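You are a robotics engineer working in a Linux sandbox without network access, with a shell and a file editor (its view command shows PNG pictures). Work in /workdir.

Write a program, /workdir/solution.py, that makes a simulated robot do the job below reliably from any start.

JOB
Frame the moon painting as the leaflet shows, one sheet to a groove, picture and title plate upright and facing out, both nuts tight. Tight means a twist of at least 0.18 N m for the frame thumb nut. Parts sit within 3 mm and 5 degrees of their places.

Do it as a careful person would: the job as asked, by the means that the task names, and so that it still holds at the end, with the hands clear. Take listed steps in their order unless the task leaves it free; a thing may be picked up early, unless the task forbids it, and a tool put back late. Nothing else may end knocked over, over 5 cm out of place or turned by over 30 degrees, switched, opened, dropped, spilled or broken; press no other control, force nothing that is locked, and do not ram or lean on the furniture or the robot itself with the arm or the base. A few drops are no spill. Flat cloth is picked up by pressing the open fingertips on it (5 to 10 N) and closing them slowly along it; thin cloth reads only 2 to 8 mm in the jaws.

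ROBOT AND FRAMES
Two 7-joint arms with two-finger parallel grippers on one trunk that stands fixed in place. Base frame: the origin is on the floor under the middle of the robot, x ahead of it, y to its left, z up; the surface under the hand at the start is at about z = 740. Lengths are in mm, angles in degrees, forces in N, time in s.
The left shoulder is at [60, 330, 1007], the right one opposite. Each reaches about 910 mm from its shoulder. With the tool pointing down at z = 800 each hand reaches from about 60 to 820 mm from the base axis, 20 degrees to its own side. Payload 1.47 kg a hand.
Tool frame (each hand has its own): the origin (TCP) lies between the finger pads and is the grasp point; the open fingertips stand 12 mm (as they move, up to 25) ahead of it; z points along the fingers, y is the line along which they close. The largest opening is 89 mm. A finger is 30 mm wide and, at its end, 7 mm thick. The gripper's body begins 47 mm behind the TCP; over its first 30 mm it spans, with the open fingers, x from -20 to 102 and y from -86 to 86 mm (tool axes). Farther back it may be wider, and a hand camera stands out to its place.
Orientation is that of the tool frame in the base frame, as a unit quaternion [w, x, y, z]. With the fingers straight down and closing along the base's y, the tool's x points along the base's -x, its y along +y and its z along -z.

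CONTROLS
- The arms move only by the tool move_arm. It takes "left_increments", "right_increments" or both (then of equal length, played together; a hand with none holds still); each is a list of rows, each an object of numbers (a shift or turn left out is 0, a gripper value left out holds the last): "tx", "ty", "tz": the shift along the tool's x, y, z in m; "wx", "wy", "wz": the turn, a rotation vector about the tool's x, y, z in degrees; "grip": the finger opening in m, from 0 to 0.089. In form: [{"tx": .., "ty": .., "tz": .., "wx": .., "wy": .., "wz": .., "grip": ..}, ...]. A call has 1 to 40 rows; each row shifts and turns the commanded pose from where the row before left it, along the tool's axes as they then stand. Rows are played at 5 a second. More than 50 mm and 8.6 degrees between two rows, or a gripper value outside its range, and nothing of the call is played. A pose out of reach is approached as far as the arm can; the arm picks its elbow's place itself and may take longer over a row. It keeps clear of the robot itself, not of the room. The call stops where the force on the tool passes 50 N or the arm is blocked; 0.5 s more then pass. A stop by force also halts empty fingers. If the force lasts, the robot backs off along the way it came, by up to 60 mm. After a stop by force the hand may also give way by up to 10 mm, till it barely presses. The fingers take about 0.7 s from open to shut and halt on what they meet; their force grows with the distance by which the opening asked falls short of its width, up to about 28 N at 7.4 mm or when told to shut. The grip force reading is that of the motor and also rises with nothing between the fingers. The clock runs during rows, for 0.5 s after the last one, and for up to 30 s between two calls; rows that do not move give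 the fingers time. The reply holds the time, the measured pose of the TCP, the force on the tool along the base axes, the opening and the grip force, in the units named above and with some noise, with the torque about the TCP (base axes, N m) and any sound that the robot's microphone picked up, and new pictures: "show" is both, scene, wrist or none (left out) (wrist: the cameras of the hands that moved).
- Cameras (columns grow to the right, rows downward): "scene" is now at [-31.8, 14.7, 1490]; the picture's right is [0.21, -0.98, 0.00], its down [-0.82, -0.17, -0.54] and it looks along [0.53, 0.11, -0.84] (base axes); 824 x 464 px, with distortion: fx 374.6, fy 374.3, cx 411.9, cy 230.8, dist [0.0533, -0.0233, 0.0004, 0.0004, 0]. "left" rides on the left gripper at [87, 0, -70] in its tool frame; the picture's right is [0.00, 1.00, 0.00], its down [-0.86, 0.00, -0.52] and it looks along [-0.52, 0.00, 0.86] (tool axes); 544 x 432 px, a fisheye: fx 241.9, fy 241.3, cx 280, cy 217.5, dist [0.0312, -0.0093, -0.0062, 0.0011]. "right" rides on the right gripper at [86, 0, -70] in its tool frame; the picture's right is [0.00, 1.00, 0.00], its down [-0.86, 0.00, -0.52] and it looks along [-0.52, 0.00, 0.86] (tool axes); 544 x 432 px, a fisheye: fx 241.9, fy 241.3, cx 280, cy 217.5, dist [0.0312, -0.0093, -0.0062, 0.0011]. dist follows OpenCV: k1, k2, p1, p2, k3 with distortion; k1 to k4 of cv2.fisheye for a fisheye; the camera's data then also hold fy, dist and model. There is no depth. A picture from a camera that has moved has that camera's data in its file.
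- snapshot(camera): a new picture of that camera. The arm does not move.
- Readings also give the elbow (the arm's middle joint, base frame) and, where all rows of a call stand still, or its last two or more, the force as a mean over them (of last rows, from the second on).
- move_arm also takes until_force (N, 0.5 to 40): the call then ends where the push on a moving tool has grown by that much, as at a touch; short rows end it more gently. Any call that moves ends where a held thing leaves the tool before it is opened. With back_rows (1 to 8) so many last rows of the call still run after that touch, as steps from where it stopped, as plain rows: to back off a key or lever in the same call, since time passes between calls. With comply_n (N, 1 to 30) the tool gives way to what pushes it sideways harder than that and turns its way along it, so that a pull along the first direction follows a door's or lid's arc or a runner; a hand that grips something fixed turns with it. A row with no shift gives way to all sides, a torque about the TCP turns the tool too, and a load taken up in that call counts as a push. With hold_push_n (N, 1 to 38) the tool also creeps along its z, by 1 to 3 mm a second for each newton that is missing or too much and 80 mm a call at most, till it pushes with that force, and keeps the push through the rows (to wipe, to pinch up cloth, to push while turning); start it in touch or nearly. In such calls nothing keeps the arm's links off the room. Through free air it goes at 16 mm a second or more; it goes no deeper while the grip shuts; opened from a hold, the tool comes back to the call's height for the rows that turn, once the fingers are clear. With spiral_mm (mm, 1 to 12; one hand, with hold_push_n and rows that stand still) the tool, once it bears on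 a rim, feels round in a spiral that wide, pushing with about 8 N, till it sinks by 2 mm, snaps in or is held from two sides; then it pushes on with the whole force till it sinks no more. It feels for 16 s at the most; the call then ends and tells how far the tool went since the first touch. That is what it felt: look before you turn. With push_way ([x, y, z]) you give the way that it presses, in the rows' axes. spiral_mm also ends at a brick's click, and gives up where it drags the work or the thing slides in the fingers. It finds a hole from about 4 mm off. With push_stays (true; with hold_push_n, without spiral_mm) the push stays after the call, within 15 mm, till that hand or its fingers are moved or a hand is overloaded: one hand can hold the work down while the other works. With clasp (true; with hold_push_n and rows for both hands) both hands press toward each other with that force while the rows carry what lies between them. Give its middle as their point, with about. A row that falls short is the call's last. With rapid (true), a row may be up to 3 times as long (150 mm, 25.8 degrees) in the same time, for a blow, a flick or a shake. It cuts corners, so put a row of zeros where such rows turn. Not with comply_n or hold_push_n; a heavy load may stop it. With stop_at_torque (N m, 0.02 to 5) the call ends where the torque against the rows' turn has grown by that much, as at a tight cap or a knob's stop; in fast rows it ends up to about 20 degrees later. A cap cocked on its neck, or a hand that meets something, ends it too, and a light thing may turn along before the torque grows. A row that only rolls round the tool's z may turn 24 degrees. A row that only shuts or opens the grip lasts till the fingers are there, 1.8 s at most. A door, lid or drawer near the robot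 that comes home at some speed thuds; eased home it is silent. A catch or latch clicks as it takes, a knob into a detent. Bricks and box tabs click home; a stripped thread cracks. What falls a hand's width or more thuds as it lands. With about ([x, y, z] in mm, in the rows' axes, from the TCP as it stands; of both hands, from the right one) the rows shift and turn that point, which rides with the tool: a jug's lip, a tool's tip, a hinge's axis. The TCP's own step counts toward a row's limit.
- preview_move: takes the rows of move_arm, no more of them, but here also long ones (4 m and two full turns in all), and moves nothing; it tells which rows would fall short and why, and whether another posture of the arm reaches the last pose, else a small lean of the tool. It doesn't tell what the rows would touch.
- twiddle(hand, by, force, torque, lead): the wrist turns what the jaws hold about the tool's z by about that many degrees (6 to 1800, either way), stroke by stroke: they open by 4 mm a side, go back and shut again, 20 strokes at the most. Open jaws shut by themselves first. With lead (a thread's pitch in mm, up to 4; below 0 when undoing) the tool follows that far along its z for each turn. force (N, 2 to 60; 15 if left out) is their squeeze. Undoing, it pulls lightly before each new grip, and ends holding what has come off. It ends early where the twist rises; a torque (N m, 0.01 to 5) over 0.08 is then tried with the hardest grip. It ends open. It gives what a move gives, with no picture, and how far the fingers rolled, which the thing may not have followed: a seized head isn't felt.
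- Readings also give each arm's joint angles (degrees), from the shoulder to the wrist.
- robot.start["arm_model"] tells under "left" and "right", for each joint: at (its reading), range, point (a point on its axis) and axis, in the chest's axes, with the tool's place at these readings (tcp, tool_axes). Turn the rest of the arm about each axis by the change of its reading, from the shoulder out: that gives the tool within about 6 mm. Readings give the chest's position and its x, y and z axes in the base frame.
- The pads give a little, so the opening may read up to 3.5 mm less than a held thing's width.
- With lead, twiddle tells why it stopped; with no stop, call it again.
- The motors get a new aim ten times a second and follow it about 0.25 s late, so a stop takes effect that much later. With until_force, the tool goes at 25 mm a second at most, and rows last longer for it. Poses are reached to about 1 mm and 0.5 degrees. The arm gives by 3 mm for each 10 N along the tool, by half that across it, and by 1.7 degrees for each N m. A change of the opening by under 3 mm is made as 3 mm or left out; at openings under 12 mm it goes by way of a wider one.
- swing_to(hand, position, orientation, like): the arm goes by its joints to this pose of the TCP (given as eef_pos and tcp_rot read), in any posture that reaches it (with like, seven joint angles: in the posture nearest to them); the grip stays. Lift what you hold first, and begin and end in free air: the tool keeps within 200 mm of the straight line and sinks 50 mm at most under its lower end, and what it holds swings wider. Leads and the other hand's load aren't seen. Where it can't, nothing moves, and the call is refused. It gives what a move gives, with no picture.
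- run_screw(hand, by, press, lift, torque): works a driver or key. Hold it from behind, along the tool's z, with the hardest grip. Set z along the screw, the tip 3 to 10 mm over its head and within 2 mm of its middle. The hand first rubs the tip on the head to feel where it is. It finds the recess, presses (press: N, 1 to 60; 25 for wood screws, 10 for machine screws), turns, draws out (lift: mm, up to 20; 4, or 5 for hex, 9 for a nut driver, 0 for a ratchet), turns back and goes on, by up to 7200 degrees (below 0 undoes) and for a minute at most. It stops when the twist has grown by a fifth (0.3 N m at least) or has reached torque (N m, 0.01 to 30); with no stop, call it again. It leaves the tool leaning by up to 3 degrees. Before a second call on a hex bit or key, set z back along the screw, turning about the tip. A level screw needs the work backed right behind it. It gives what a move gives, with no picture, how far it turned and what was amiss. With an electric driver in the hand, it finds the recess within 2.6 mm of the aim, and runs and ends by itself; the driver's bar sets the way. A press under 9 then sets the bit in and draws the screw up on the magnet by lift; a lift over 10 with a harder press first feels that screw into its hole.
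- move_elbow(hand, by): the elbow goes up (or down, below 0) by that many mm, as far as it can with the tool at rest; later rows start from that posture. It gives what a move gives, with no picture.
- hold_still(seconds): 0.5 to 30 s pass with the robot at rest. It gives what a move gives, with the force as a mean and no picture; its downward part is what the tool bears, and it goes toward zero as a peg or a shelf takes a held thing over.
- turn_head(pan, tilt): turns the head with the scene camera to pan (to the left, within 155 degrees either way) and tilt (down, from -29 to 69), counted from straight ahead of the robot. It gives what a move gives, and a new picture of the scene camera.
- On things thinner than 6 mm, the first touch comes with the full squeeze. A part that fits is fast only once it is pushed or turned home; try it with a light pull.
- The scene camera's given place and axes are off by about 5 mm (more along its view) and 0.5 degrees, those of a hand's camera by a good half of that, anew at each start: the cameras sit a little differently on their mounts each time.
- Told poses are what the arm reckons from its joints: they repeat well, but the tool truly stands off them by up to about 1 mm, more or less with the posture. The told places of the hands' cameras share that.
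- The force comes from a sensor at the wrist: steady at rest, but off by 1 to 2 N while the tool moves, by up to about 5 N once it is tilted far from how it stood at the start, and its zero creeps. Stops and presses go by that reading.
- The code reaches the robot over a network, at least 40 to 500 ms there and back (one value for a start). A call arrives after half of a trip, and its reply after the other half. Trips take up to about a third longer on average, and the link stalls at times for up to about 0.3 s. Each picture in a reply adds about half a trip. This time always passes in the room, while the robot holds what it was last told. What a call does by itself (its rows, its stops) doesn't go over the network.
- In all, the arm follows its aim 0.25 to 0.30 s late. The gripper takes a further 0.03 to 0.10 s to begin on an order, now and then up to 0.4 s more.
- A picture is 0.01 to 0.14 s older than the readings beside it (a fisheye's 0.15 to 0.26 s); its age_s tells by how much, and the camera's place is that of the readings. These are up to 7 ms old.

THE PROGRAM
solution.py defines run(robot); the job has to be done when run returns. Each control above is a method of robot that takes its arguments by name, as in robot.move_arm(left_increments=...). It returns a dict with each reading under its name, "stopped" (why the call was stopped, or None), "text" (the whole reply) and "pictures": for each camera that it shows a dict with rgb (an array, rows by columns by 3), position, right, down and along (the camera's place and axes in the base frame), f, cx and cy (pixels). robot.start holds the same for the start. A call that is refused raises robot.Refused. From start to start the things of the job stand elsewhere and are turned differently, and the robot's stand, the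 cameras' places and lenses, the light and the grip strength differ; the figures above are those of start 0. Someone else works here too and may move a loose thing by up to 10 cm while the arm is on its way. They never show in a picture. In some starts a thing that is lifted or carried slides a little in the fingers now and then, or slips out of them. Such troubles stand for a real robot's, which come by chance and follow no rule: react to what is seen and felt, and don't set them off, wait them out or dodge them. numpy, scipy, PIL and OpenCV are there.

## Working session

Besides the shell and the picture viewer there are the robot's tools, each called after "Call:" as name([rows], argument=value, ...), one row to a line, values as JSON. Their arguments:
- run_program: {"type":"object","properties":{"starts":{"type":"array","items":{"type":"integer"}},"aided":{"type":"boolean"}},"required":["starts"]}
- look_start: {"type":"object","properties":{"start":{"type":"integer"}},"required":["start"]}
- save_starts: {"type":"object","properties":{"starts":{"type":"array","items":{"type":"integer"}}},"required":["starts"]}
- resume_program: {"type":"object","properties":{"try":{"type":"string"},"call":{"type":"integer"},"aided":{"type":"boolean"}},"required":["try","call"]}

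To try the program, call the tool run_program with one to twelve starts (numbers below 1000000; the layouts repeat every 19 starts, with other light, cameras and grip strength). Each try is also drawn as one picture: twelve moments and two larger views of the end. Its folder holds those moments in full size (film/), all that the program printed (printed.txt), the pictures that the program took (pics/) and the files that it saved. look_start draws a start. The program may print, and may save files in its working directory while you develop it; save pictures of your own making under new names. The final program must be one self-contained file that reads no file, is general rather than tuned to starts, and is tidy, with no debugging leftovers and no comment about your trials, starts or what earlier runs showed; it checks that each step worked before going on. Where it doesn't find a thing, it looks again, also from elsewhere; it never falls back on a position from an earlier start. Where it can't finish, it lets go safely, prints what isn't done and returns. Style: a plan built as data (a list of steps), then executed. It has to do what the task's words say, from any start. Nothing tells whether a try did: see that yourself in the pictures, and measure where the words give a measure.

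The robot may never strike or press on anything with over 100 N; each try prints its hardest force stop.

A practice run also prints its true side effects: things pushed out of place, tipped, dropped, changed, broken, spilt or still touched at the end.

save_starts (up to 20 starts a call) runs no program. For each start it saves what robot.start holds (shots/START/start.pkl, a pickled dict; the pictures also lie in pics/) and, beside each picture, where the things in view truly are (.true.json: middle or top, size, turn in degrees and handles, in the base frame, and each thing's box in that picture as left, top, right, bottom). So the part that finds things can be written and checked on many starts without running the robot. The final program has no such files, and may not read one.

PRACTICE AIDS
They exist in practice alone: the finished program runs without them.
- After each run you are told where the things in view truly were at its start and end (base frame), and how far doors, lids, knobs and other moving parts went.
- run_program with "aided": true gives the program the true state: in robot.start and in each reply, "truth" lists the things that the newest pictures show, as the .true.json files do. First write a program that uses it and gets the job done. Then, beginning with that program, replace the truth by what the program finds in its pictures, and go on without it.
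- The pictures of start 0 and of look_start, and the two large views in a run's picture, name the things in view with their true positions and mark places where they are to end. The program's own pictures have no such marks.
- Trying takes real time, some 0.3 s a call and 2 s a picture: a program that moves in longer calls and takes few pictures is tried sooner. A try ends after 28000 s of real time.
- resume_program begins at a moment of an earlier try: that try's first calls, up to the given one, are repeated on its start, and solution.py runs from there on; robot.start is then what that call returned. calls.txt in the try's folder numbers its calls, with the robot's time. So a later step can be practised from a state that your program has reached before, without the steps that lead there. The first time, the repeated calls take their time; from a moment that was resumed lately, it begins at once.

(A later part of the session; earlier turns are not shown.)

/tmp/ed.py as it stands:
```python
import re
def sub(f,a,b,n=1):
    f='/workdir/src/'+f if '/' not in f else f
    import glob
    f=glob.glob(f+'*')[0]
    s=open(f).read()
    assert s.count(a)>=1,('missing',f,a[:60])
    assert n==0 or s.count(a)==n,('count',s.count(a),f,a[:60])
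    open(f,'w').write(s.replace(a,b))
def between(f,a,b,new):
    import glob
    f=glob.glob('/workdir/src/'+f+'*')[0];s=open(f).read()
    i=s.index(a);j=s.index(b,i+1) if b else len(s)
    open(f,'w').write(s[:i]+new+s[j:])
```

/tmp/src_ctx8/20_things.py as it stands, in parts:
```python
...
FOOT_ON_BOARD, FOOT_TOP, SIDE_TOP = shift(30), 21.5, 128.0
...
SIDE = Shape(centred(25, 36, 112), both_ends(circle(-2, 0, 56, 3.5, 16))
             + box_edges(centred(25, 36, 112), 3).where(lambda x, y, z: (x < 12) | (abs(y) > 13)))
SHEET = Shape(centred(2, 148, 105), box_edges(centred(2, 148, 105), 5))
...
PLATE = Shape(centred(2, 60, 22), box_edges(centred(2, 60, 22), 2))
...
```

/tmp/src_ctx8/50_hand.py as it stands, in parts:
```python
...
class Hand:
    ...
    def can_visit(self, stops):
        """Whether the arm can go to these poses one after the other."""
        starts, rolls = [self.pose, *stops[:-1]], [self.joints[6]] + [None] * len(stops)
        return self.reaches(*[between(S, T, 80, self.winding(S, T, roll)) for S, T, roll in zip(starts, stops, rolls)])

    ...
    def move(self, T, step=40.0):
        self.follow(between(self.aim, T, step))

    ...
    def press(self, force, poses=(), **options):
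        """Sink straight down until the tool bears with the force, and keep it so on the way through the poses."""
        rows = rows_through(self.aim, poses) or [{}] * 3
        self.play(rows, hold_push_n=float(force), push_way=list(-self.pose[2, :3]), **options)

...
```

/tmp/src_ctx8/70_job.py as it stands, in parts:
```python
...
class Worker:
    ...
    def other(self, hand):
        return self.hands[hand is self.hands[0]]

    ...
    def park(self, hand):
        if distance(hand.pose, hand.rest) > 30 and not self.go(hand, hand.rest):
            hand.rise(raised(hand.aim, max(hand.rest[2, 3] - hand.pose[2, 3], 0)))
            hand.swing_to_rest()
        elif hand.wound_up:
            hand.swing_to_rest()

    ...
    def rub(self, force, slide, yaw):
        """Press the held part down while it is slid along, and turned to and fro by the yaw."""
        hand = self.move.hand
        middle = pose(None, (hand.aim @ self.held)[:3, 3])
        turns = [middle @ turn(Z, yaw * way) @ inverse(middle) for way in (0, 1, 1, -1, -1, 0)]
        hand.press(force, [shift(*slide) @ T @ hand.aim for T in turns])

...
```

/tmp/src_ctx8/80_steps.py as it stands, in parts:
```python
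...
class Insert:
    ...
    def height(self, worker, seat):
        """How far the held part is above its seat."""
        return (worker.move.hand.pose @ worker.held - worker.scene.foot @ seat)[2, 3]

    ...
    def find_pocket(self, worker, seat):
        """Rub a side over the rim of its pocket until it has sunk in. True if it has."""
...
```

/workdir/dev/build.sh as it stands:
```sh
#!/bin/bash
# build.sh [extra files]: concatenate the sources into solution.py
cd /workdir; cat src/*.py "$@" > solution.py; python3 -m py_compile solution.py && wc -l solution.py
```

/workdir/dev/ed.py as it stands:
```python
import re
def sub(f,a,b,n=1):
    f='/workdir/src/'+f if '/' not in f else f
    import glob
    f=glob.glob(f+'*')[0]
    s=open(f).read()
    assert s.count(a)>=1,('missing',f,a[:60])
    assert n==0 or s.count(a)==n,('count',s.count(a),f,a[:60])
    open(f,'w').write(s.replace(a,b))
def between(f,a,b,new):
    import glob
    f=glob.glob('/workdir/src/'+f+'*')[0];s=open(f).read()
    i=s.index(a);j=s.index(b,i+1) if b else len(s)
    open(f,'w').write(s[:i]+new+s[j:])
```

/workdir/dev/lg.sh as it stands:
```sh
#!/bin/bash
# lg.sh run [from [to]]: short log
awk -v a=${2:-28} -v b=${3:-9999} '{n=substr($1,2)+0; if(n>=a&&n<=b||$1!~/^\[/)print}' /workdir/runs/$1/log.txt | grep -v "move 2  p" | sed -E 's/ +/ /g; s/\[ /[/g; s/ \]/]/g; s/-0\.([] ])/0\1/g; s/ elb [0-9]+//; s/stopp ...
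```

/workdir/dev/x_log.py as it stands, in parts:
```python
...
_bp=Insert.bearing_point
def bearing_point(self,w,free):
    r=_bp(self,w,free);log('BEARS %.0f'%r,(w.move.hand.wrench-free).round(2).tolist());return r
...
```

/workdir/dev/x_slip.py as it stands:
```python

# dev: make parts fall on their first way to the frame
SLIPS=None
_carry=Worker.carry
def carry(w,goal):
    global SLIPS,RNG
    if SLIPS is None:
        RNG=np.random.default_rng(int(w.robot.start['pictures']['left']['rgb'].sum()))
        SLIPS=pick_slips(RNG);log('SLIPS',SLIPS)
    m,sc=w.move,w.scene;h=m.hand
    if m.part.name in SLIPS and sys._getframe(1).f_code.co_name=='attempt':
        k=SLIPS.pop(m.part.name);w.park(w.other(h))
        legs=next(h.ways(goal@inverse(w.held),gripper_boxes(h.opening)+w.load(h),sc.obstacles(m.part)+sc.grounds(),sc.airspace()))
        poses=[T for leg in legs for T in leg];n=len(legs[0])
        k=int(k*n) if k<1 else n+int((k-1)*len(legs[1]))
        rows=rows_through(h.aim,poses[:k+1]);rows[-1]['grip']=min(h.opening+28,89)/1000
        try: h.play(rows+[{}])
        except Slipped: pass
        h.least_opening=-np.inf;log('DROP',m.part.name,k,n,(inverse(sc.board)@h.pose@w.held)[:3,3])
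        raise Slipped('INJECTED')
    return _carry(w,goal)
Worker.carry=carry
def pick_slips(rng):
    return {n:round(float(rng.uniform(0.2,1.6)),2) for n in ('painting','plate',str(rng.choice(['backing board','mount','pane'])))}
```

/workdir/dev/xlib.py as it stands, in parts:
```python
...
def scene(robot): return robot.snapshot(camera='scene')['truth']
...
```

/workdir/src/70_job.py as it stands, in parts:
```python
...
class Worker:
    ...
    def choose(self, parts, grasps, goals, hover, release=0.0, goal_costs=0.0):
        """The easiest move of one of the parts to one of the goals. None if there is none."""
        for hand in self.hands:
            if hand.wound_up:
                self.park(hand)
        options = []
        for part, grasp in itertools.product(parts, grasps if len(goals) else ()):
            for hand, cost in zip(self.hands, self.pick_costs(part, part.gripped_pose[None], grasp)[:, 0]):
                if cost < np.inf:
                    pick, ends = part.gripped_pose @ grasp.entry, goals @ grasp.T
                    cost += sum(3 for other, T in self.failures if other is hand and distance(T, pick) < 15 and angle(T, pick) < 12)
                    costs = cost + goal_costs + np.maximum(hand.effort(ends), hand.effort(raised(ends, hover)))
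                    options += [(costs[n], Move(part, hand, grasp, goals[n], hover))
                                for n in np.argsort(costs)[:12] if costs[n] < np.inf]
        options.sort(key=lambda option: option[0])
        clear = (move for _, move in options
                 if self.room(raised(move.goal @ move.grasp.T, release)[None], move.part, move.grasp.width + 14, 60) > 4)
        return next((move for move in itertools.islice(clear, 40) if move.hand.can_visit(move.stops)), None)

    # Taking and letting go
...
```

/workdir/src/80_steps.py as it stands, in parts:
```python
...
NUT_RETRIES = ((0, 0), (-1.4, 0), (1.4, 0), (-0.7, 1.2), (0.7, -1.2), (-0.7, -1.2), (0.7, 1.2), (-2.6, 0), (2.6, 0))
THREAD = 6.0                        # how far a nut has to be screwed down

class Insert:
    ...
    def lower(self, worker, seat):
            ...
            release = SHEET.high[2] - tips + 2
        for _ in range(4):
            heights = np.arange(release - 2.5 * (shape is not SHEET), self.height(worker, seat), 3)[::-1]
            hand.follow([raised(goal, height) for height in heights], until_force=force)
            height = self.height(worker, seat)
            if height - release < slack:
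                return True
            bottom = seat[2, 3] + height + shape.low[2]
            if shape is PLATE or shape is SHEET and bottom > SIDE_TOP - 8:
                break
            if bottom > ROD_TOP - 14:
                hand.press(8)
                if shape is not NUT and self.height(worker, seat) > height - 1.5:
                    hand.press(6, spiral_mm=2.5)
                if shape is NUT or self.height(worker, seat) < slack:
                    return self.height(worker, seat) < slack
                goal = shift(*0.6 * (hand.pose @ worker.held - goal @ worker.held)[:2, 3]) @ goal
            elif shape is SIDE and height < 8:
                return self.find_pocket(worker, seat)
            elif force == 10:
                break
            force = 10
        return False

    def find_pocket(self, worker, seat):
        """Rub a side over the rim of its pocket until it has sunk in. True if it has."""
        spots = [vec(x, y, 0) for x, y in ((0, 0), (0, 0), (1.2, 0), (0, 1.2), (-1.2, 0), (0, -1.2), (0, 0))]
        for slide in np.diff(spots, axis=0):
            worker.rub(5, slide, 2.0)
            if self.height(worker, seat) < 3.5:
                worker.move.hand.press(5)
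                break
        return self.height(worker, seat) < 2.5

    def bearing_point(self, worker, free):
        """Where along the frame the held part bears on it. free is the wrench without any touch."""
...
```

```bash
cd /workdir && W=150 dev/lg.sh 034_start47 188 228 | grep -v "d \[[^]]*\] [1-4]\.[0-9] err" | head -60; echo;  W=150 dev/lg.sh 034_start45 220 258 | grep -v "d \[[^]]*\] [1-4]\.[0-9] err" | head -50
```

```text
[188] foot/shows_seated FOOT v [47] sup 0.89 n 255 d [0.7 1.2 0.2] 0.5 err [-0.2 -1.7 -0.8] tilt 0.0/0
[188] shows_seated NUT v [47] sup 0.81 n 74 d [0.1 0.2 0.1] 0.1 err [0.5 -1.1 -0.7] tilt 0.1/0
[188] TAKE nut left lean 15>15 slant 0 op 46 w 26 cost 0.7 at [-26. 151.4 7.2] tilt 0 to [36.9 -84.2 155.1] t0 cpu 37
[190] sight NUT v [48] sup 0.76 n 74 d [-0.4 -0.3 0.] 0.0 err [-0.1 -1.2 -0.8] tilt 0.0/0
[192] t661 l move 7 until_=5 p [470.9 293.5 781.2] F [-0.1 -0.2 0.] T [0.03, 0.02, 0.0] op 43.7 
[193] sight NUT v [49] sup 0.66 n 74 d [-0.3 0.4 0] 0.0 err [-0.5 -0.7 -0.8] tilt 0.0/0
[197] t672 l move 3 until_=4 p [519.6 52.5 944.6] F [-0.4 -0.2 -0.7] T [0.04, -0.05, 0.0] op 26.0 
[198] foot/line_up FOOT v [50] sup 0.77 n 147 d [0. 0. 0] 0.0 err [-0.2 -1.6 -1.] tilt 0.0/0
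[198] held v 50 sup 0.67 n 70 x1 d [-0.2 -0.6 -0.1] [0. -0.1 0] err [0.3 -0.9 -0.4] tilt 0.3/1
[199] t674 l move 7 until_=3.5 p [519.2 52.5 934.6] F [-0.1 -0.2 0.3] T [0.03, -0.02, 0.0] op 26.0 row 6: TOUCH 
[200] t676 l move 3 hold_p=8.0 p [519.7 52.2 934.6] F [-3. 0.2 8.3] T [0.11, 0.04, 0.02] op 26.0 
[200] LOWER nut False aim [0 0.] at [0.1 -0.4 6.5] turn [-0.2 -0.2 -0.3]
[202] t678 l move 3 until_=4 p [520.2 52.4 944.3] F [-0.2 -0.5 -0.4] T [0.08, 0.01, 0.0] op 26.0 
[203] foot/line_up FOOT v [51] sup 0.78 n 151 d [-0.3 0.1 0] 0.0 err [-0.4 -1.6 -1.] tilt 0.0/0
[203] foot/line_up FOOT v [51] sup 0.34 n 148 d [1.5 -0.7 0.] 0.9 err [-2.7 -1.4 2.] tilt 0.0/0
[203] foot/line_up FOOT v [51] sup 0.40 n 154 d [-0.3 0.5 0.] 0.7 err [0.1 -0.2 2.] tilt 0.0/0
[203] held v 51 sup 0.74 n 68 x1 d [0 -0.1 0] [0 -0.1 0] err [0.4 -0.9 0.] tilt 0.7/1
[204] t681 l move 7 until_=3.5 p [519. 52.9 934.4] F [0.5 0.2 -0.5] T [0.06, -0.03, -0.01] op 26.0 row 7: TOUCH 
[205] t682 l move 3 hold_p=8.0 p [520. 53.6 933.1] F [-0.4 2.5 6.8] T [0.16, -0.05, 0.02] op 26.0 
[205] LOWER nut False aim [-1.2 0.7] at [0.8 1.2 5.1] turn [0.1 -0.5 0.3]
[207] t685 l move 3 until_=4 p [520.3 52.9 944.] F [-0.3 -0.2 -0.4] T [0.03, -0.01, 0.0] op 26.0 
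[208] foot/line_up FOOT v [52] sup 0.81 n 150 d [0.4 -0.1 0.] 0.0 err [0. -0.6 -1.] tilt 0.0/0
[208] held v 52 sup 0.71 n 68 x1 d [0. -0.1 0.] [0 -0.1 0] err [0.9 -0.6 -0.2] tilt 0.2/0
[209] t688 l move 7 until_=3.5 p [520.6 51.4 934.5] F [-0.1 -0.4 0.1] T [0.04, -0.04, 0.0] op 26.0 row 6: TOUCH 
[210] t689 l move 3 hold_p=8.0 p [521. 51.2 934.4] F [-3.2 0.4 8.3] T [0.07, 0.0, 0.02] op 26.0 
[210] LOWER nut False aim [1.2 -0.7] at [1.4 -1.2 6.3] turn [-0.1 -0.3 -0.1]
[212] t692 l move 3 until_=4 p [520.3 52. 944.4] F [0. -0.3 -0.1] T [0.05, 0.03, -0.01] op 26.0 
[213] foot/line_up FOOT v [53] sup 0.78 n 149 d [-0.1 0.2 -0.1] 0.0 err [-0.1 -0.4 -1.] tilt 0.0/0
[213] foot/line_up FOOT v [53] sup 0.33 n 152 d [-0.6 0.2 0.] 0.5 err [0.1 -0.3 2.] tilt 0.0/0
[213] held v 53 sup 0.72 n 68 x1 d [-0.1 0 0] [0 -0.1 0] err [1. 0.1 -0.9] tilt 0.4/1
[214] t694 l move 6 until_=3.5 p [519.4 51.7 934.4] F [-0.2 -0.2 0.5] T [0.04, -0.01, 0.01] op 26.0 row 5: TOUCH 
[215] t695 l move 3 hold_p=8.0 p [519.4 51.5 934.4] F [-2.9 0.3 8.1] T [0.07, 0.0, 0.02] op 26.0 
[215] LOWER nut False aim [-1.2 -0.7] at [-0.2 -1. 6.4] turn [0.1 -0.3 0.3]
[217] t698 l move 3 until_=4 p [519.9 52.1 943.8] F [-0.2 -0.1 -0.5] T [0.03, -0.01, 0.01] op 26.0 
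[218] foot/line_up FOOT v [54] sup 0.78 n 149 d [0 -0.2 0] 0.0 err [-0.2 -0.6 -1.] tilt 0.0/0
[218] foot/line_up FOOT v [54] sup 0.35 n 146 d [1.2 -0.8 0] 0.9 err [-2.8 -1.6 2.] tilt 0.0/0
[218] held v 54 sup 0.73 n 65 x1 d [0. -0.1 0.] [0 -0.1 0] err [0.8 -1. 0.1] tilt 0.2/0
[219] t701 l move 7 until_=3.5 p [520.3 53.5 933.1] F [-0.3 0.4 -0.4] T [0.06, -0.02, 0.0] op 26.0 row 7: TOUCH 
[220] t702 l move 3 hold_p=8.0 p [520.7 53. 932.9] F [-3. 1.9 7.5] T [0.11, 0.03, 0.01] op 26.0 
[220] LOWER nut False aim [1.2 0.7] at [1.3 0.8 4.9] turn [0.1 -0.3 0.3]
[222] t705 l move 3 until_=4 p [519.7 51.6 943.9] F [-0.1 -0.2 -0.8] T [0.03, -0.02, 0.0] op 26.0 
[223] foot/line_up FOOT v [55] sup 0.73 n 149 d [-0.2 0.1 0] 0.2 err [-0.4 -0.5 -1.] tilt 0.0/0
[223] foot/line_up FOOT v [55] sup 0.34 n 148 d [1.8 -0.5 0] 0.6 err [-2.4 -1.2 2.] tilt 0.0/0
[223] held v 55 sup 0.75 n 68 x1 d [-0.4 0.3 -0.1] [0 0 0] err [0.4 -0.2 -0.4] tilt 0.2/4
[224] t708 l move 7 until_=3.5 p [520.2 54.5 929.2] F [0.3 -0.4 0.2] T [0.03, -0.07, 0.02] op 26.0 row 7: TOUCH 
[224] LOWER nut True aim [0. 1.4] at [0.6 2.1 1.1] turn [-0.1 0.1 0.1]
[227] foot/shows_seated FOOT v [56] sup 0.74 n 160 d [0.2 0. 0] 0.2 err [-0.2 -0.5 -1.] tilt 0.0/0
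[227] foot/shows_seated FOOT v [56] sup 0.34 n 160 d [0.8 -0.4 0] 0.9 err [-3. -1. 2.] tilt 0.0/0
[227] shows_seated NUT v [56] sup 0.80 n 74 d [0.3 0.6 0.7] 0.1 err [0.6 -1.1 -0.3] tilt 0.1/0

[220] foot/shows_seated FOOT v [56] sup 0.83 n 274 d [-0.2 0.7 0.1] 0.2 err [1. 0.2 -0.8] tilt 0.0/0
[220] foot/shows_seated FOOT v [56] sup 0.25 n 276 d [0.6 -0.6 0.] 0.7 err [1.6 -1. -0.8] tilt 0.0/0
[220] shows_seated RAIL v [56] sup 0.83 n 125 d [-0.1 -1.1 0.6] 0.2 err [0 -1.1 -0.3] tilt 0.2/0
[220] TAKE nut left lean 0>0 slant 0 op 46 w 26 cost 0.0 at [-74.1 152.7 7.1] tilt 0 to [40.1 85. 155.1] t0 cpu 67
[223] sight NUT v [57] sup 0.82 n 74 d [-0.2 0.1 0] 0.0 err [0.5 -0.1 -0.8] tilt 0.0/0
[225] t603 l move 7 until_=5 p [413.1 370.3 778.7] F [0.3 0.4 0.4] T [-0.05, 0.03, -0.01] op 45.9 
[226] sight NUT v [58] sup 0.74 n 74 d [0.2 -0.1 -0.1] 0.0 err [0.6 -0.2 -0.9] tilt 0.0/0
[230] t612 l move 3 until_=4 p [527.7 302. 941.8] F [0.6 0.7 -0.2] T [-0.09, 0.06, -0.01] op 26.1 
[231] foot/line_up FOOT v [59] sup 0.68 n 180 d [-0.6 -1.6 0.1] 0.1 err [0.4 -1.5 -0.8] tilt 0.0/0
[231] foot/line_up FOOT v [59] sup 0.30 n 177 d [1.5 -0.7 0] 0.8 err [-3. -1.1 2.2] tilt 0.0/0
[231] held v 59 sup 0.66 n 74 x1 d [0.8 0.1 0] [0. 0.1 0] err [0.5 -0.2 0] tilt 0.1/0
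[232] t615 l move 3 until_=4 p [527.4 298.9 942.8] F [0.8 0.2 0.1] T [-0.03, 0.1, -0.01] op 26.1 
[233] foot/line_up FOOT v [60] sup 0.76 n 188 d [-0.2 0 0.2] 0.2 err [0.4 -1.5 -0.8] tilt 0.0/0
[233] held v 60 sup 0.63 n 74 x1 d [0.1 0 0] [0. 0 0] err [0.8 0.2 -0.1] tilt 0.1/0
[234] t618 l move 7 until_=3.5 p [527.1 299.2 931.4] F [0.2 0.5 0.3] T [-0.07, 0.04, -0.01] op 26.1 row 7: TOUCH 
[235] t620 l move 3 hold_p=8.0 p [527.3 299.3 931.2] F [-3.4 0.8 8.8] T [-0.03, 0.17, 0.0] op 26.1 
[235] LOWER nut False aim [0. 0.] at [0. 0.4 4.8] turn [0.2 0.2 0.]
[237] t622 l move 3 until_=4 p [527.9 298.8 942.2] F [0.5 0.2 0.5] T [-0.03, 0.07, -0.01] op 26.1 
[238] foot/line_up FOOT v [61] sup 0.77 n 186 d [-0.2 0.1 0.1] 0.0 err [0.3 -1.2 -0.8] tilt 0.0/0
[238] held v 61 sup 0.66 n 74 x1 d [-0.1 -0.1 0.] [0. 0.2 0] err [0.2 -0.1 -0.8] tilt 0.1/1
[239] t626 l move 7 until_=3.5 p [527.5 298.4 931.6] F [-0.1 0.8 0.7] T [-0.08, 0.03, -0.01] op 26.1 row 6: TOUCH 
[240] t627 l move 3 hold_p=8.0 p [527.7 298.5 931.4] F [-3.4 1. 8.7] T [-0.03, 0.17, 0.0] op 26.1 
[240] LOWER nut False aim [0.4 -1.4] at [0.8 -0.7 5.1] turn [0.4 0.1 -0.1]
[242] t630 l move 3 until_=4 p [527.3 298.3 942.] F [0.5 0.4 0.6] T [-0.05, 0.05, -0.01] op 26.1 
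[243] foot/line_up FOOT v [62] sup 0.78 n 194 d [0.2 -0.4 0.2] 0.1 err [0.8 -1.5 -0.8] tilt 0.0/0
[243] foot/line_up FOOT v [62] sup 0.29 n 191 d [1.3 -0.5 0] 0.7 err [-2.6 -0.9 2.2] tilt 0.1/0
[243] held v 62 sup 0.70 n 74 x1 d [0. -0.1 0] [0 0.1 0] err [0.9 0.5 -0.7] tilt 0.3/1
[244] t633 l move 7 until_=3.5 p [527.5 300.8 931.1] F [-0.4 0.1 0.8] T [-0.07, 0.05, -0.01] op 26.1 row 6: TOUCH 
[245] t634 l move 3 hold_p=8.0 p [527.9 300.8 931.1] F [-3.8 0.5 9.] T [-0.05, 0.13, -0.01] op 26.1 
[245] LOWER nut False aim [-0.4 1.4] at [0.3 1.7 4.8] turn [-0.2 -0.1 0.1]
[247] t637 l move 3 until_=4 p [527.6 298.7 943.3] F [0.6 0.6 0.1] T [-0.09, 0.08, -0.01] op 26.1 
[248] foot/line_up FOOT v [63] sup 0.74 n 192 d [-0.1 0.1 0.2] 0.0 err [0.6 -1.3 -0.8] tilt 0.0/0
[248] foot/line_up FOOT v [63] sup 0.30 n 190 d [1.2 -0.7 0] 0.8 err [-2.9 -0.9 2.2] tilt 0.0/0
[248] held v 63 sup 0.68 n 74 x1 d [-0.1 -0.1 0.] [0 0.2 0] err [0.8 0.6 -0.4] tilt 0.4/1
[249] t640 l move 7 until_=3.5 p [528.6 298.7 932.1] F [0.3 0. 0.9] T [-0.05, 0.05, -0.01] op 26.1 row 6: TOUCH 
[250] t641 l move 3 hold_p=8.0 p [529.1 298.9 932.1] F [-2.8 0.5 9.1] T [-0.04, 0.17, 0.0] op 26.1 
[250] LOWER nut False aim [1.3 -0.4] at [1.7 -0.4 5.8] turn [0.2 0. 0]
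[252] t644 l move 3 until_=4 p [527.9 299.2 942.7] F [0.3 0.2 -0.1] T [-0.03, 0.03, -0.01] op 26.1 
[253] foot/line_up FOOT v [64] sup 0.74 n 194 d [0. -0.1 0.2] 0.3 err [0.8 -1.3 -0.7] tilt 0.0/0
[253] held v 64 sup 0.64 n 74 x1 d [-0.1 0 0.] [0 0.2 0] err [0.3 0.1 -0.1] tilt 0.2/1
[254] t647 l move 7 until_=3.5 p [526.7 299. 930.8] F [0.2 0.3 -0.2] T [-0.04, 0.01, -0.01] op 26.1 row 7: TOUCH 
[255] t649 l move 3 hold_p=8.0 p [526.5 299.6 927.] F [-3.6 1.2 9.4] T [-0.07, 0.15, 0.0] op 26.1 
[255] LOWER nut True aim [-1.3 0.4] at [-1.4 0.1 0.6] turn [0.4 0. 0.1]
[258] foot/shows_seated FOOT v [65] sup 0.81 n 212 d [-0.5 -0.3 0.2] 0.1 err [0.5 -0.4 -0.7] tilt 0.1/0
[258] shows_seated NUT v [65] sup 0.77 n 74 d [0.3 0.4 0.3] 0.1 err [0.9 -0.4 -0.4] tilt 0.1/0
```

```bash
cd /workdir && python3 - <<'EOF'
exec(open('/workdir/dev/ed.py').read())
sub('70_job',"""        return next((move for move in itertools.islice(clear, 40) if move.hand.can_visit(move.stops)), None)
""","""        for move in itertools.islice(clear, 40):
            self.park(self.other(move.hand))
            if move.hand.can_visit(move.stops):
                return move
        return None
""")
sub('80_steps',"""THREAD = 6.0 ""","""# The path along which a part is rubbed over the rim of its pocket or slot, and how far it is turned to and fro.
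RUBS = {SIDE: (((0, 0), (0, 0), (1.2, 0), (0, 1.2), (-1.2, 0), (0, -1.2), (0, 0)), 2.0),
        PLATE: (((0, 0), (0, 0), (0, 2), (0, -2), (1.2, -2), (1.2, 2), (-1.2, 2), (-1.2, -2), (0, 0)), 0.7)}
THREAD = 6.0 """)
sub('80_steps',"""            if shape is PLATE or shape is SHEET and bottom > SIDE_TOP - 8:
                break
""","""            if shape in RUBS and height < 8:
                return self.find_pocket(worker, seat)
            if shape is PLATE or shape is SHEET and bottom > SIDE_TOP - 8:
                break
""")
sub('80_steps',"""            elif shape is SIDE and height < 8:
                return self.find_pocket(worker, seat)
""","")
between('80_steps',"    def find_pocket","    def bearing_point",'''    def find_pocket(self, worker, seat):
        """Rub a side or the plate over the foot until it has sunk in. True if it has."""
        path, yaw = RUBS[worker.move.part.shape]
        for slide in np.diff(path, axis=0):
            worker.rub(4.5, worker.scene.foot[:3, :2] @ slide, yaw)
            if self.height(worker, seat) < 3.5:
                worker.move.hand.press(5)
                break
        return self.height(worker, seat) < 2.5

''')
EOF
dev/build.sh dev/x_log.py dev/x_slip.py
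```

```text
2274 solution.py
```

Call:
run_program(starts=[48,49,51,52], aided=true)

```text
start 48: the program ran to its end; ended at 2482 s after 1136 calls; force stops 0; side effects: none; picture: runs/035_start48/film.png
truly, at the start (base frame, mm): frame foot middle [513.0, 130.0, 829.0], turned -91.0 degrees; grooved frame side middle [604.0, 241.0, 808.0], turned 31.0 degrees; grooved frame side middle [376.0, 23.0, 808.0], turned 128.0 degrees; backing board middle [545.0, 420.0, 808.0], turned -91.0 degrees; moon painting middle [435.0, -158.0, 808.0], turned -91.0 degrees; window mount middle [445.0, 422.0, 808.0], turned -91.0 degrees; acrylic pane middle [541.0, -160.0, 808.0], turned -91.0 degrees; frame top rail middle [392.0, 168.0, 759.0], turned 67.0 degrees; title plate middle [365.0, -57.0, 767.0], turned -91.0 degrees; frame thumb nut middle [510.0, 270.0, 759.0], turned -17.0 degrees; frame thumb nut middle [506.0, -25.0, 759.0], turned -106.0 degrees; picture frame board middle [483.0, 131.0, 757.0], turned -91.0 degrees; picture frame leaflet middle [764.0, 131.0, 873.0], turned -91.0 degrees
truly, at the end (base frame, mm): frame foot middle [513.0, 130.0, 829.0], turned -91.0 degrees; grooved frame side middle [520.0, 49.0, 824.0], turned 89.0 degrees; grooved frame side middle [522.0, 211.0, 824.0], turned -91.0 degrees; backing board middle [531.0, 130.0, 826.0], turned -91.0 degrees; moon painting middle [525.0, 129.0, 826.0], turned -91.0 degrees; window mount middle [518.0, 130.0, 826.0], turned -91.0 degrees; acrylic pane middle [596.0, -37.0, 770.0], turned 179.0 degrees; frame top rail middle [392.0, 168.0, 759.0], turned 67.0 degrees; title plate middle [365.0, -57.0, 767.0], turned -91.0 degrees; frame thumb nut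 middle [510.0, 270.0, 759.0], turned -17.0 degrees; frame thumb nut middle [506.0, -25.0, 759.0], turned -106.0 degrees
painting: INJECTED; looking again.
pane: INJECTED; looking again.
pane: the pane is not where it was; looking again.
pane: the pane is not where it was; looking again.
pane: the pane cannot be taken where it is; looking again.
pane: no pane is to be seen; looking again.
pane: the pane cannot be taken where it is; looking again.
pane: the pane cannot be taken where it is; looking again.
pane: no pane is to be seen; looking again.
pane: the pane is not where it was; looking again.
pane: the pane cannot be taken where it is; looking again.
Stopped: the step "pane" keeps failing. Not done: pane, top rail, left nut, left nut tight, right nut, right nut tight, title plate.

start 49: the program ran to its end; ended at 2784 s after 1174 calls; force stops 0; side effects: frame side1 on the floor; picture: runs/035_start49/film.png
truly, at the start (base frame, mm): frame foot middle [526.0, 264.0, 829.0], turned -89.0 degrees; grooved frame side middle [550.0, 105.0, 808.0], turned -134.0 degrees; grooved frame side middle [346.0, 231.0, 808.0], turned -102.0 degrees; backing board middle [549.0, 554.0, 808.0], turned -89.0 degrees; moon painting middle [457.0, -27.0, 808.0], turned -89.0 degrees; window mount middle [449.0, 553.0, 808.0], turned -89.0 degrees; acrylic pane middle [562.0, -26.0, 808.0], turned -89.0 degrees; frame top rail middle [411.0, 262.0, 759.0], turned -89.0 degrees; title plate middle [383.0, 72.0, 767.0], turned -89.0 degrees; frame thumb nut middle [417.0, 426.0, 759.0], turned 162.0 degrees; frame thumb nut middle [628.0, 182.0, 759.0], turned 41.0 degrees; picture frame board middle [496.0, 263.0, 757.0], turned -89.0 degrees
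truly, at the end (base frame, mm): frame foot middle [524.0, 269.0, 829.0], turned -94.0 degrees; grooved frame side middle [537.0, 350.0, 824.0], turned -93.0 degrees; grooved frame side middle [176.0, 517.0, 12.0], turned -63.0 degrees; backing board middle [548.0, 554.0, 808.0], turned -89.0 degrees; moon painting middle [455.0, -27.0, 808.0], turned -89.0 degrees; window mount middle [448.0, 553.0, 808.0], turned -89.0 degrees; acrylic pane middle [564.0, -26.0, 808.0], turned -89.0 degrees; frame top rail middle [411.0, 262.0, 759.0], turned -89.0 degrees; title plate middle [383.0, 72.0, 767.0], turned -89.0 degrees; frame thumb nut middle [417.0, 426.0, 759.0], turned 162.0 degrees; frame thumb nut middle [628.0, 182.0, 759.0], turned 41.0 degrees
left side: it slipped out of the left hand; looking again.
right side: no side is to be seen; looking again.
right side: the side is not where it was; looking again.
right side: the side cannot be taken where it is; looking again.
right side: the side is not where it was; looking again.
right side: the side is not where it was; looking again.
right side: the side is not where it was; looking again.
right side: the side is not where it was; looking again.
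right side: the side cannot be taken where it is; looking again.
right side: the side is not where it was; looking again.
right side: the side is not where it was; looking again.
Stopped: the step "right side" keeps failing. Not done: right side, backing board, painting, mount, pane, top rail, left nut, left nut tight, right nut, right nut tight, title plate.

start 51: the program ran to its end; ended at 2335 s after 1037 calls; force stops 0; side effects: none; picture: runs/035_start51/film.png
truly, at the start (base frame, mm): frame foot middle [423.0, 167.0, 829.0], turned -91.0 degrees; grooved frame side middle [538.0, 200.0, 808.0], turned -111.0 degrees; grooved frame side middle [501.0, 118.0, 808.0], turned -35.0 degrees; backing board middle [456.0, 457.0, 808.0], turned -91.0 degrees; moon painting middle [343.0, -121.0, 808.0], turned -91.0 degrees; window mount middle [356.0, 459.0, 808.0], turned -91.0 degrees; acrylic pane middle [449.0, -123.0, 808.0], turned -91.0 degrees; frame top rail middle [308.0, 170.0, 759.0], turned -91.0 degrees; title plate middle [274.0, -19.0, 767.0], turned -91.0 degrees; frame thumb nut middle [376.0, 334.0, 759.0], turned -91.0 degrees; frame thumb nut middle [245.0, 229.0, 759.0], turned 141.0 degrees; picture frame board middle [393.0, 168.0, 757.0], turned -91.0 degrees
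truly, at the end (base frame, mm): frame foot middle [424.0, 164.0, 829.0], turned -92.0 degrees; grooved frame side middle [430.0, 83.0, 824.0], turned 88.0 degrees; grooved frame side middle [435.0, 246.0, 824.0], turned -92.0 degrees; moon painting middle [436.0, 163.0, 826.0], turned -92.0 degrees; window mount middle [430.0, 163.0, 826.0], turned -92.0 degrees; acrylic pane middle [423.0, 164.0, 826.0], turned -92.0 degrees; frame top rail middle [433.0, 164.0, 887.0], turned -92.0 degrees; title plate middle [392.0, 165.0, 779.0], turned -92.0 degrees; frame thumb nut middle [430.0, 81.0, 901.0], turned 115.0 degrees; frame thumb nut middle [435.0, 248.0, 901.0], turned 121.0 degrees
backing board: INJECTED; looking again.
backing board: the backing board is not where it was; looking again.
backing board: the backing board is not free to be gripped; looking again.
backing board: the backing board is not free to be gripped; looking again.
backing board: the backing board is not free to be gripped; looking again.
backing board: the backing board is not free to be gripped; looking again.
painting: INJECTED; looking again.
title plate: INJECTED; looking again.

start 52: the program ran to its end; ended at 1868 s after 838 calls; force stops 0; side effects: none; picture: runs/035_start52/film.png
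truly, at the start (base frame, mm): frame foot middle [415.0, 104.0, 829.0], turned -90.0 degrees; grooved frame side middle [498.0, 385.0, 808.0], turned -120.0 degrees; grooved frame side middle [393.0, -64.0, 808.0], turned -113.0 degrees; backing board middle [443.0, 394.0, 808.0], turned -90.0 degrees; moon painting middle [342.0, -186.0, 808.0], turned -90.0 degrees; window mount middle [343.0, 394.0, 808.0], turned -90.0 degrees; acrylic pane middle [447.0, -186.0, 808.0], turned -90.0 degrees; frame top rail middle [294.0, 64.0, 759.0], turned -97.0 degrees; title plate middle [270.0, -86.0, 767.0], turned -90.0 degrees; frame thumb nut middle [316.0, 195.0, 759.0], turned 134.0 degrees; frame thumb nut middle [531.0, 95.0, 759.0], turned -118.0 degrees; picture frame board middle [385.0, 104.0, 757.0], turned -90.0 degrees; picture frame leaflet middle [699.0, 115.0, 873.0], turned -96.0 degrees
truly, at the end (base frame, mm): frame foot middle [416.0, 104.0, 829.0], turned -90.0 degrees; grooved frame side middle [423.0, 23.0, 824.0], turned 90.0 degrees; grooved frame side middle [424.0, 186.0, 824.0], turned -91.0 degrees; moon painting middle [427.0, 105.0, 826.0], turned -91.0 degrees; window mount middle [420.0, 104.0, 826.0], turned 89.0 degrees; acrylic pane middle [414.0, 105.0, 826.0], turned -90.0 degrees; frame top rail middle [423.0, 105.0, 887.0], turned -90.0 degrees; title plate middle [384.0, 104.0, 779.0], turned -91.0 degrees; frame thumb nut middle [424.0, 188.0, 901.0], turned 119.0 degrees; frame thumb nut middle [423.0, 21.0, 901.0], turned -132.0 degrees
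painting: INJECTED; looking again.
mount: INJECTED; looking again.
pane: the pane does not go in; looking again.
pane: it slipped out of the right hand; looking again.
right nut: it slipped out of the left hand; looking again.
title plate: INJECTED; looking again.
```

```bash
cd /workdir; W=190 dev/lg.sh 035_start49 26 110 | head -70; sed -n '28,36p' runs/035_start49/all.txt | cut -c1-160; sed -n '30,40p' runs/035_start49/calls.txt | cut -c1-300
```

```text
[27] find_standing other v [] sup 0.77 n 366 d [12.9 -0.7 -1.6] 0.2 
[27] locate_stand other v [0, 1, 3] sup 0.94 n 476 d [-0.1 0.4 0.1] 0.1 
[27] stand backing board [0, 1, 3] sup [0.88, 0.88, 0.46] d [-3. 0.1 0.3] err [0.8 0. 0.4] tilt 3.5/3
[27] locate_stand other v [6, 7, 9] sup 0.78 n 489 d [-0.2 0. 0] 0.0 
[27] stand pane [6, 7, 9] sup [0.26, 0.47, 0.45] d [2.5 0.7 0.6] err [1.1 0.6 0.7] tilt 2.8/3
[27] locate_stand other v [2, 0, 3] sup 0.91 n 560 d [0. 0.5 0.2] 0.0 
[27] stand mount [2, 0, 3] sup [0.7, 0.7, 0.51] d [-2.3 0. 0.1] err [1.5 -0.4 0.3] tilt 1.6/3
[27] locate_stand other v [8, 6, 11] sup 0.87 n 545 d [0 -0.1 0] 0.0 
[27] stand painting [8, 6, 11] sup [0.81, 0.78, 0.36] d [-2.9 0.3 0.6] err [0.8 -0.1 0.7] tilt 3.9/3
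[27] locate_stand other v [8, 6, 10] sup 0.93 n 675 d [-0.1 0. 0.1] 0.0 err [1.2 -0.4 -11.3] tilt 0.0/0
[27] stand plate [8, 6, 10] sup [0.8, 0.73, 0.73] d [-0.6 0 0.3] err [0.7 -0.5 -0.1] tilt 3.6/0
[27] FOUND [('rail', [-85.0, 0.0, 7.0], 0, True), ('side', [-151.0, -30.0, 56.0], 0, False), ('side', [52.0, -159.0, 56.0], 0, True), ('nut', [131.0, -83.0, 7.0], 0, True), ('nut', [-77.0, 1
[42] NEAR side True v [12, 13, 14, 15] at [-150.8 -29.6 56.2] tilt 0 err [0.3 0.5 -0.2] /0
[42] TAKE side left lean 0>0 slant 0 op 60 w 36 cost 0.0 at [-150.8 -29.6 56.2] tilt 0 to [37.9 81.9 72.] t0 cpu 22
[45] sight SIDE v [16] sup 0.87 n 122 d [-0.6 -1.7 -0.1] 0.3 err [-0.3 -1.3 -0.3] tilt 0.0/0
[47] t152 l move 12 until_=5 p [345.7 229.4 857.7] F [0.4 0.6 0.3] T [-0.1, 0.05, 0.01] op 60.0 
[48] sight SIDE v [17] sup 0.91 n 122 d [-0.1 0.2 0.] 0.1 err [-0.4 -1.1 -0.3] tilt 0.0/0
[50] t157 l move 4 p [348. 228.7 893.5] F [0.3 0.3 0.1] T [-0.05, 0.03, 0.0] op 0.0 row 4: the held thing left the tool 
[50] SAY left side: it slipped out of the left hand; looking again.
[77] foot/recover FOOT v [18, 19, 20] sup 0.87 n 2838 d [0. 0.2 -0.1] 0.1 err [0.6 -0.1 -0.5] tilt 0.1/0
[77] FOUND [('rail', [-85.0, 0.0, 7.0], 0, True), ('side', [52.0, -159.0, 56.0], 0, True), ('nut', [131.0, -83.0, 7.0], 0, True), ('nut', [-77.0, 164.0, 7.0], 0, True)] missing ['side']
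[92] t295 l swin 0 like=[64.5, -42.0, -35.4, 123.2, -22.8, 92.9, -97.48955292199915] p [279.4 570. 1097.4] F [0.3 0.5 0.1] T [-0.06, 0.04, 0.01] op 88.3 
[104] FOUND [('rail', [-85.0, 0.0, 7.0], 0, True), ('side', [52.0, -158.0, 56.0], 0, True), ('nut', [131.0, -83.0, 7.0], 0, True), ('nut', [-77.0, 164.0, 7.0], 0, True)] missing ['side']
[106] t364 r swin 0 like=[11.0, 15.4, 25.1, 90.0, -6.7, 76.2, -97.48955292199915] p [279.3 -569.9 1097.2] F [-0.4 -0.3 0.7] T [0.05, -0.05, 0.0] op 88.7 
28 r follow travel 26 [280.8, -570.3, 1097.3] [0.14, -0.29, -129.69] [-41.0, -29.0, -5.0, 123.0, -2.0, 86.0, -95.0]
29 l follow travel 27 [346.4, 231.2, 924.4] [-0.0, -0.0, -102.59] [-4.0, -33.0, 22.0, 152.0, 13.0, 60.0, 85.0]
30 l stay grip 2 [346.4, 231.3, 924.3] [0.13, -0.13, -102.5] [-4.0, -33.0, 22.0, 152.0, 14.0, 60.0, 85.0]
31 l stay look 1 [346.4, 231.2, 924.3] [0.13, -0.13, -102.5] [-4.0, -33.0, 22.0, 152.0, 14.0, 60.0, 85.0]
32 l follow travel 27 [346.5, 230.7, 923.9] [0.0, -0.12, 77.41] [33.0, -32.0, -13.0, 152.0, -8.0, 59.0, -76.0]
33 l stay grip 2 [346.5, 230.7, 923.9] [0.0, -0.12, 77.5] [33.0, -32.0, -13.0, 152.0, -8.0, 59.0, -76.0]
34 l stay look 1 [346.5, 230.7, 923.9] [0.0, -0.12, 77.5] [33.0, -32.0, -13.0, 152.0, -8.0, 59.0, -76.0]
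35 l follow travel 20 [280.4, 570.2, 1097.8] [0.14, -0.0, 129.95] [9.0, -40.0, -37.0, 121.0, -23.0, 93.0, -72.0]
36 r follow travel 33 [346.6, 231.6, 923.2] [0.11, -0.23, -12.74] [27.0, 48.0, 58.0, 75.0, -40.0, 78.0, -84.0]
30 55.3 s move_arm
31 56.0 s move_arm
32 56.1 s preview_move
33 60.3 s move_arm
34 61.1 s move_arm
35 61.2 s preview_move
36 65.0 s move_arm
37 65.7 s move_arm
38 65.8 s preview_move
39 70.0 s move_arm
40 70.8 s move_arm
```

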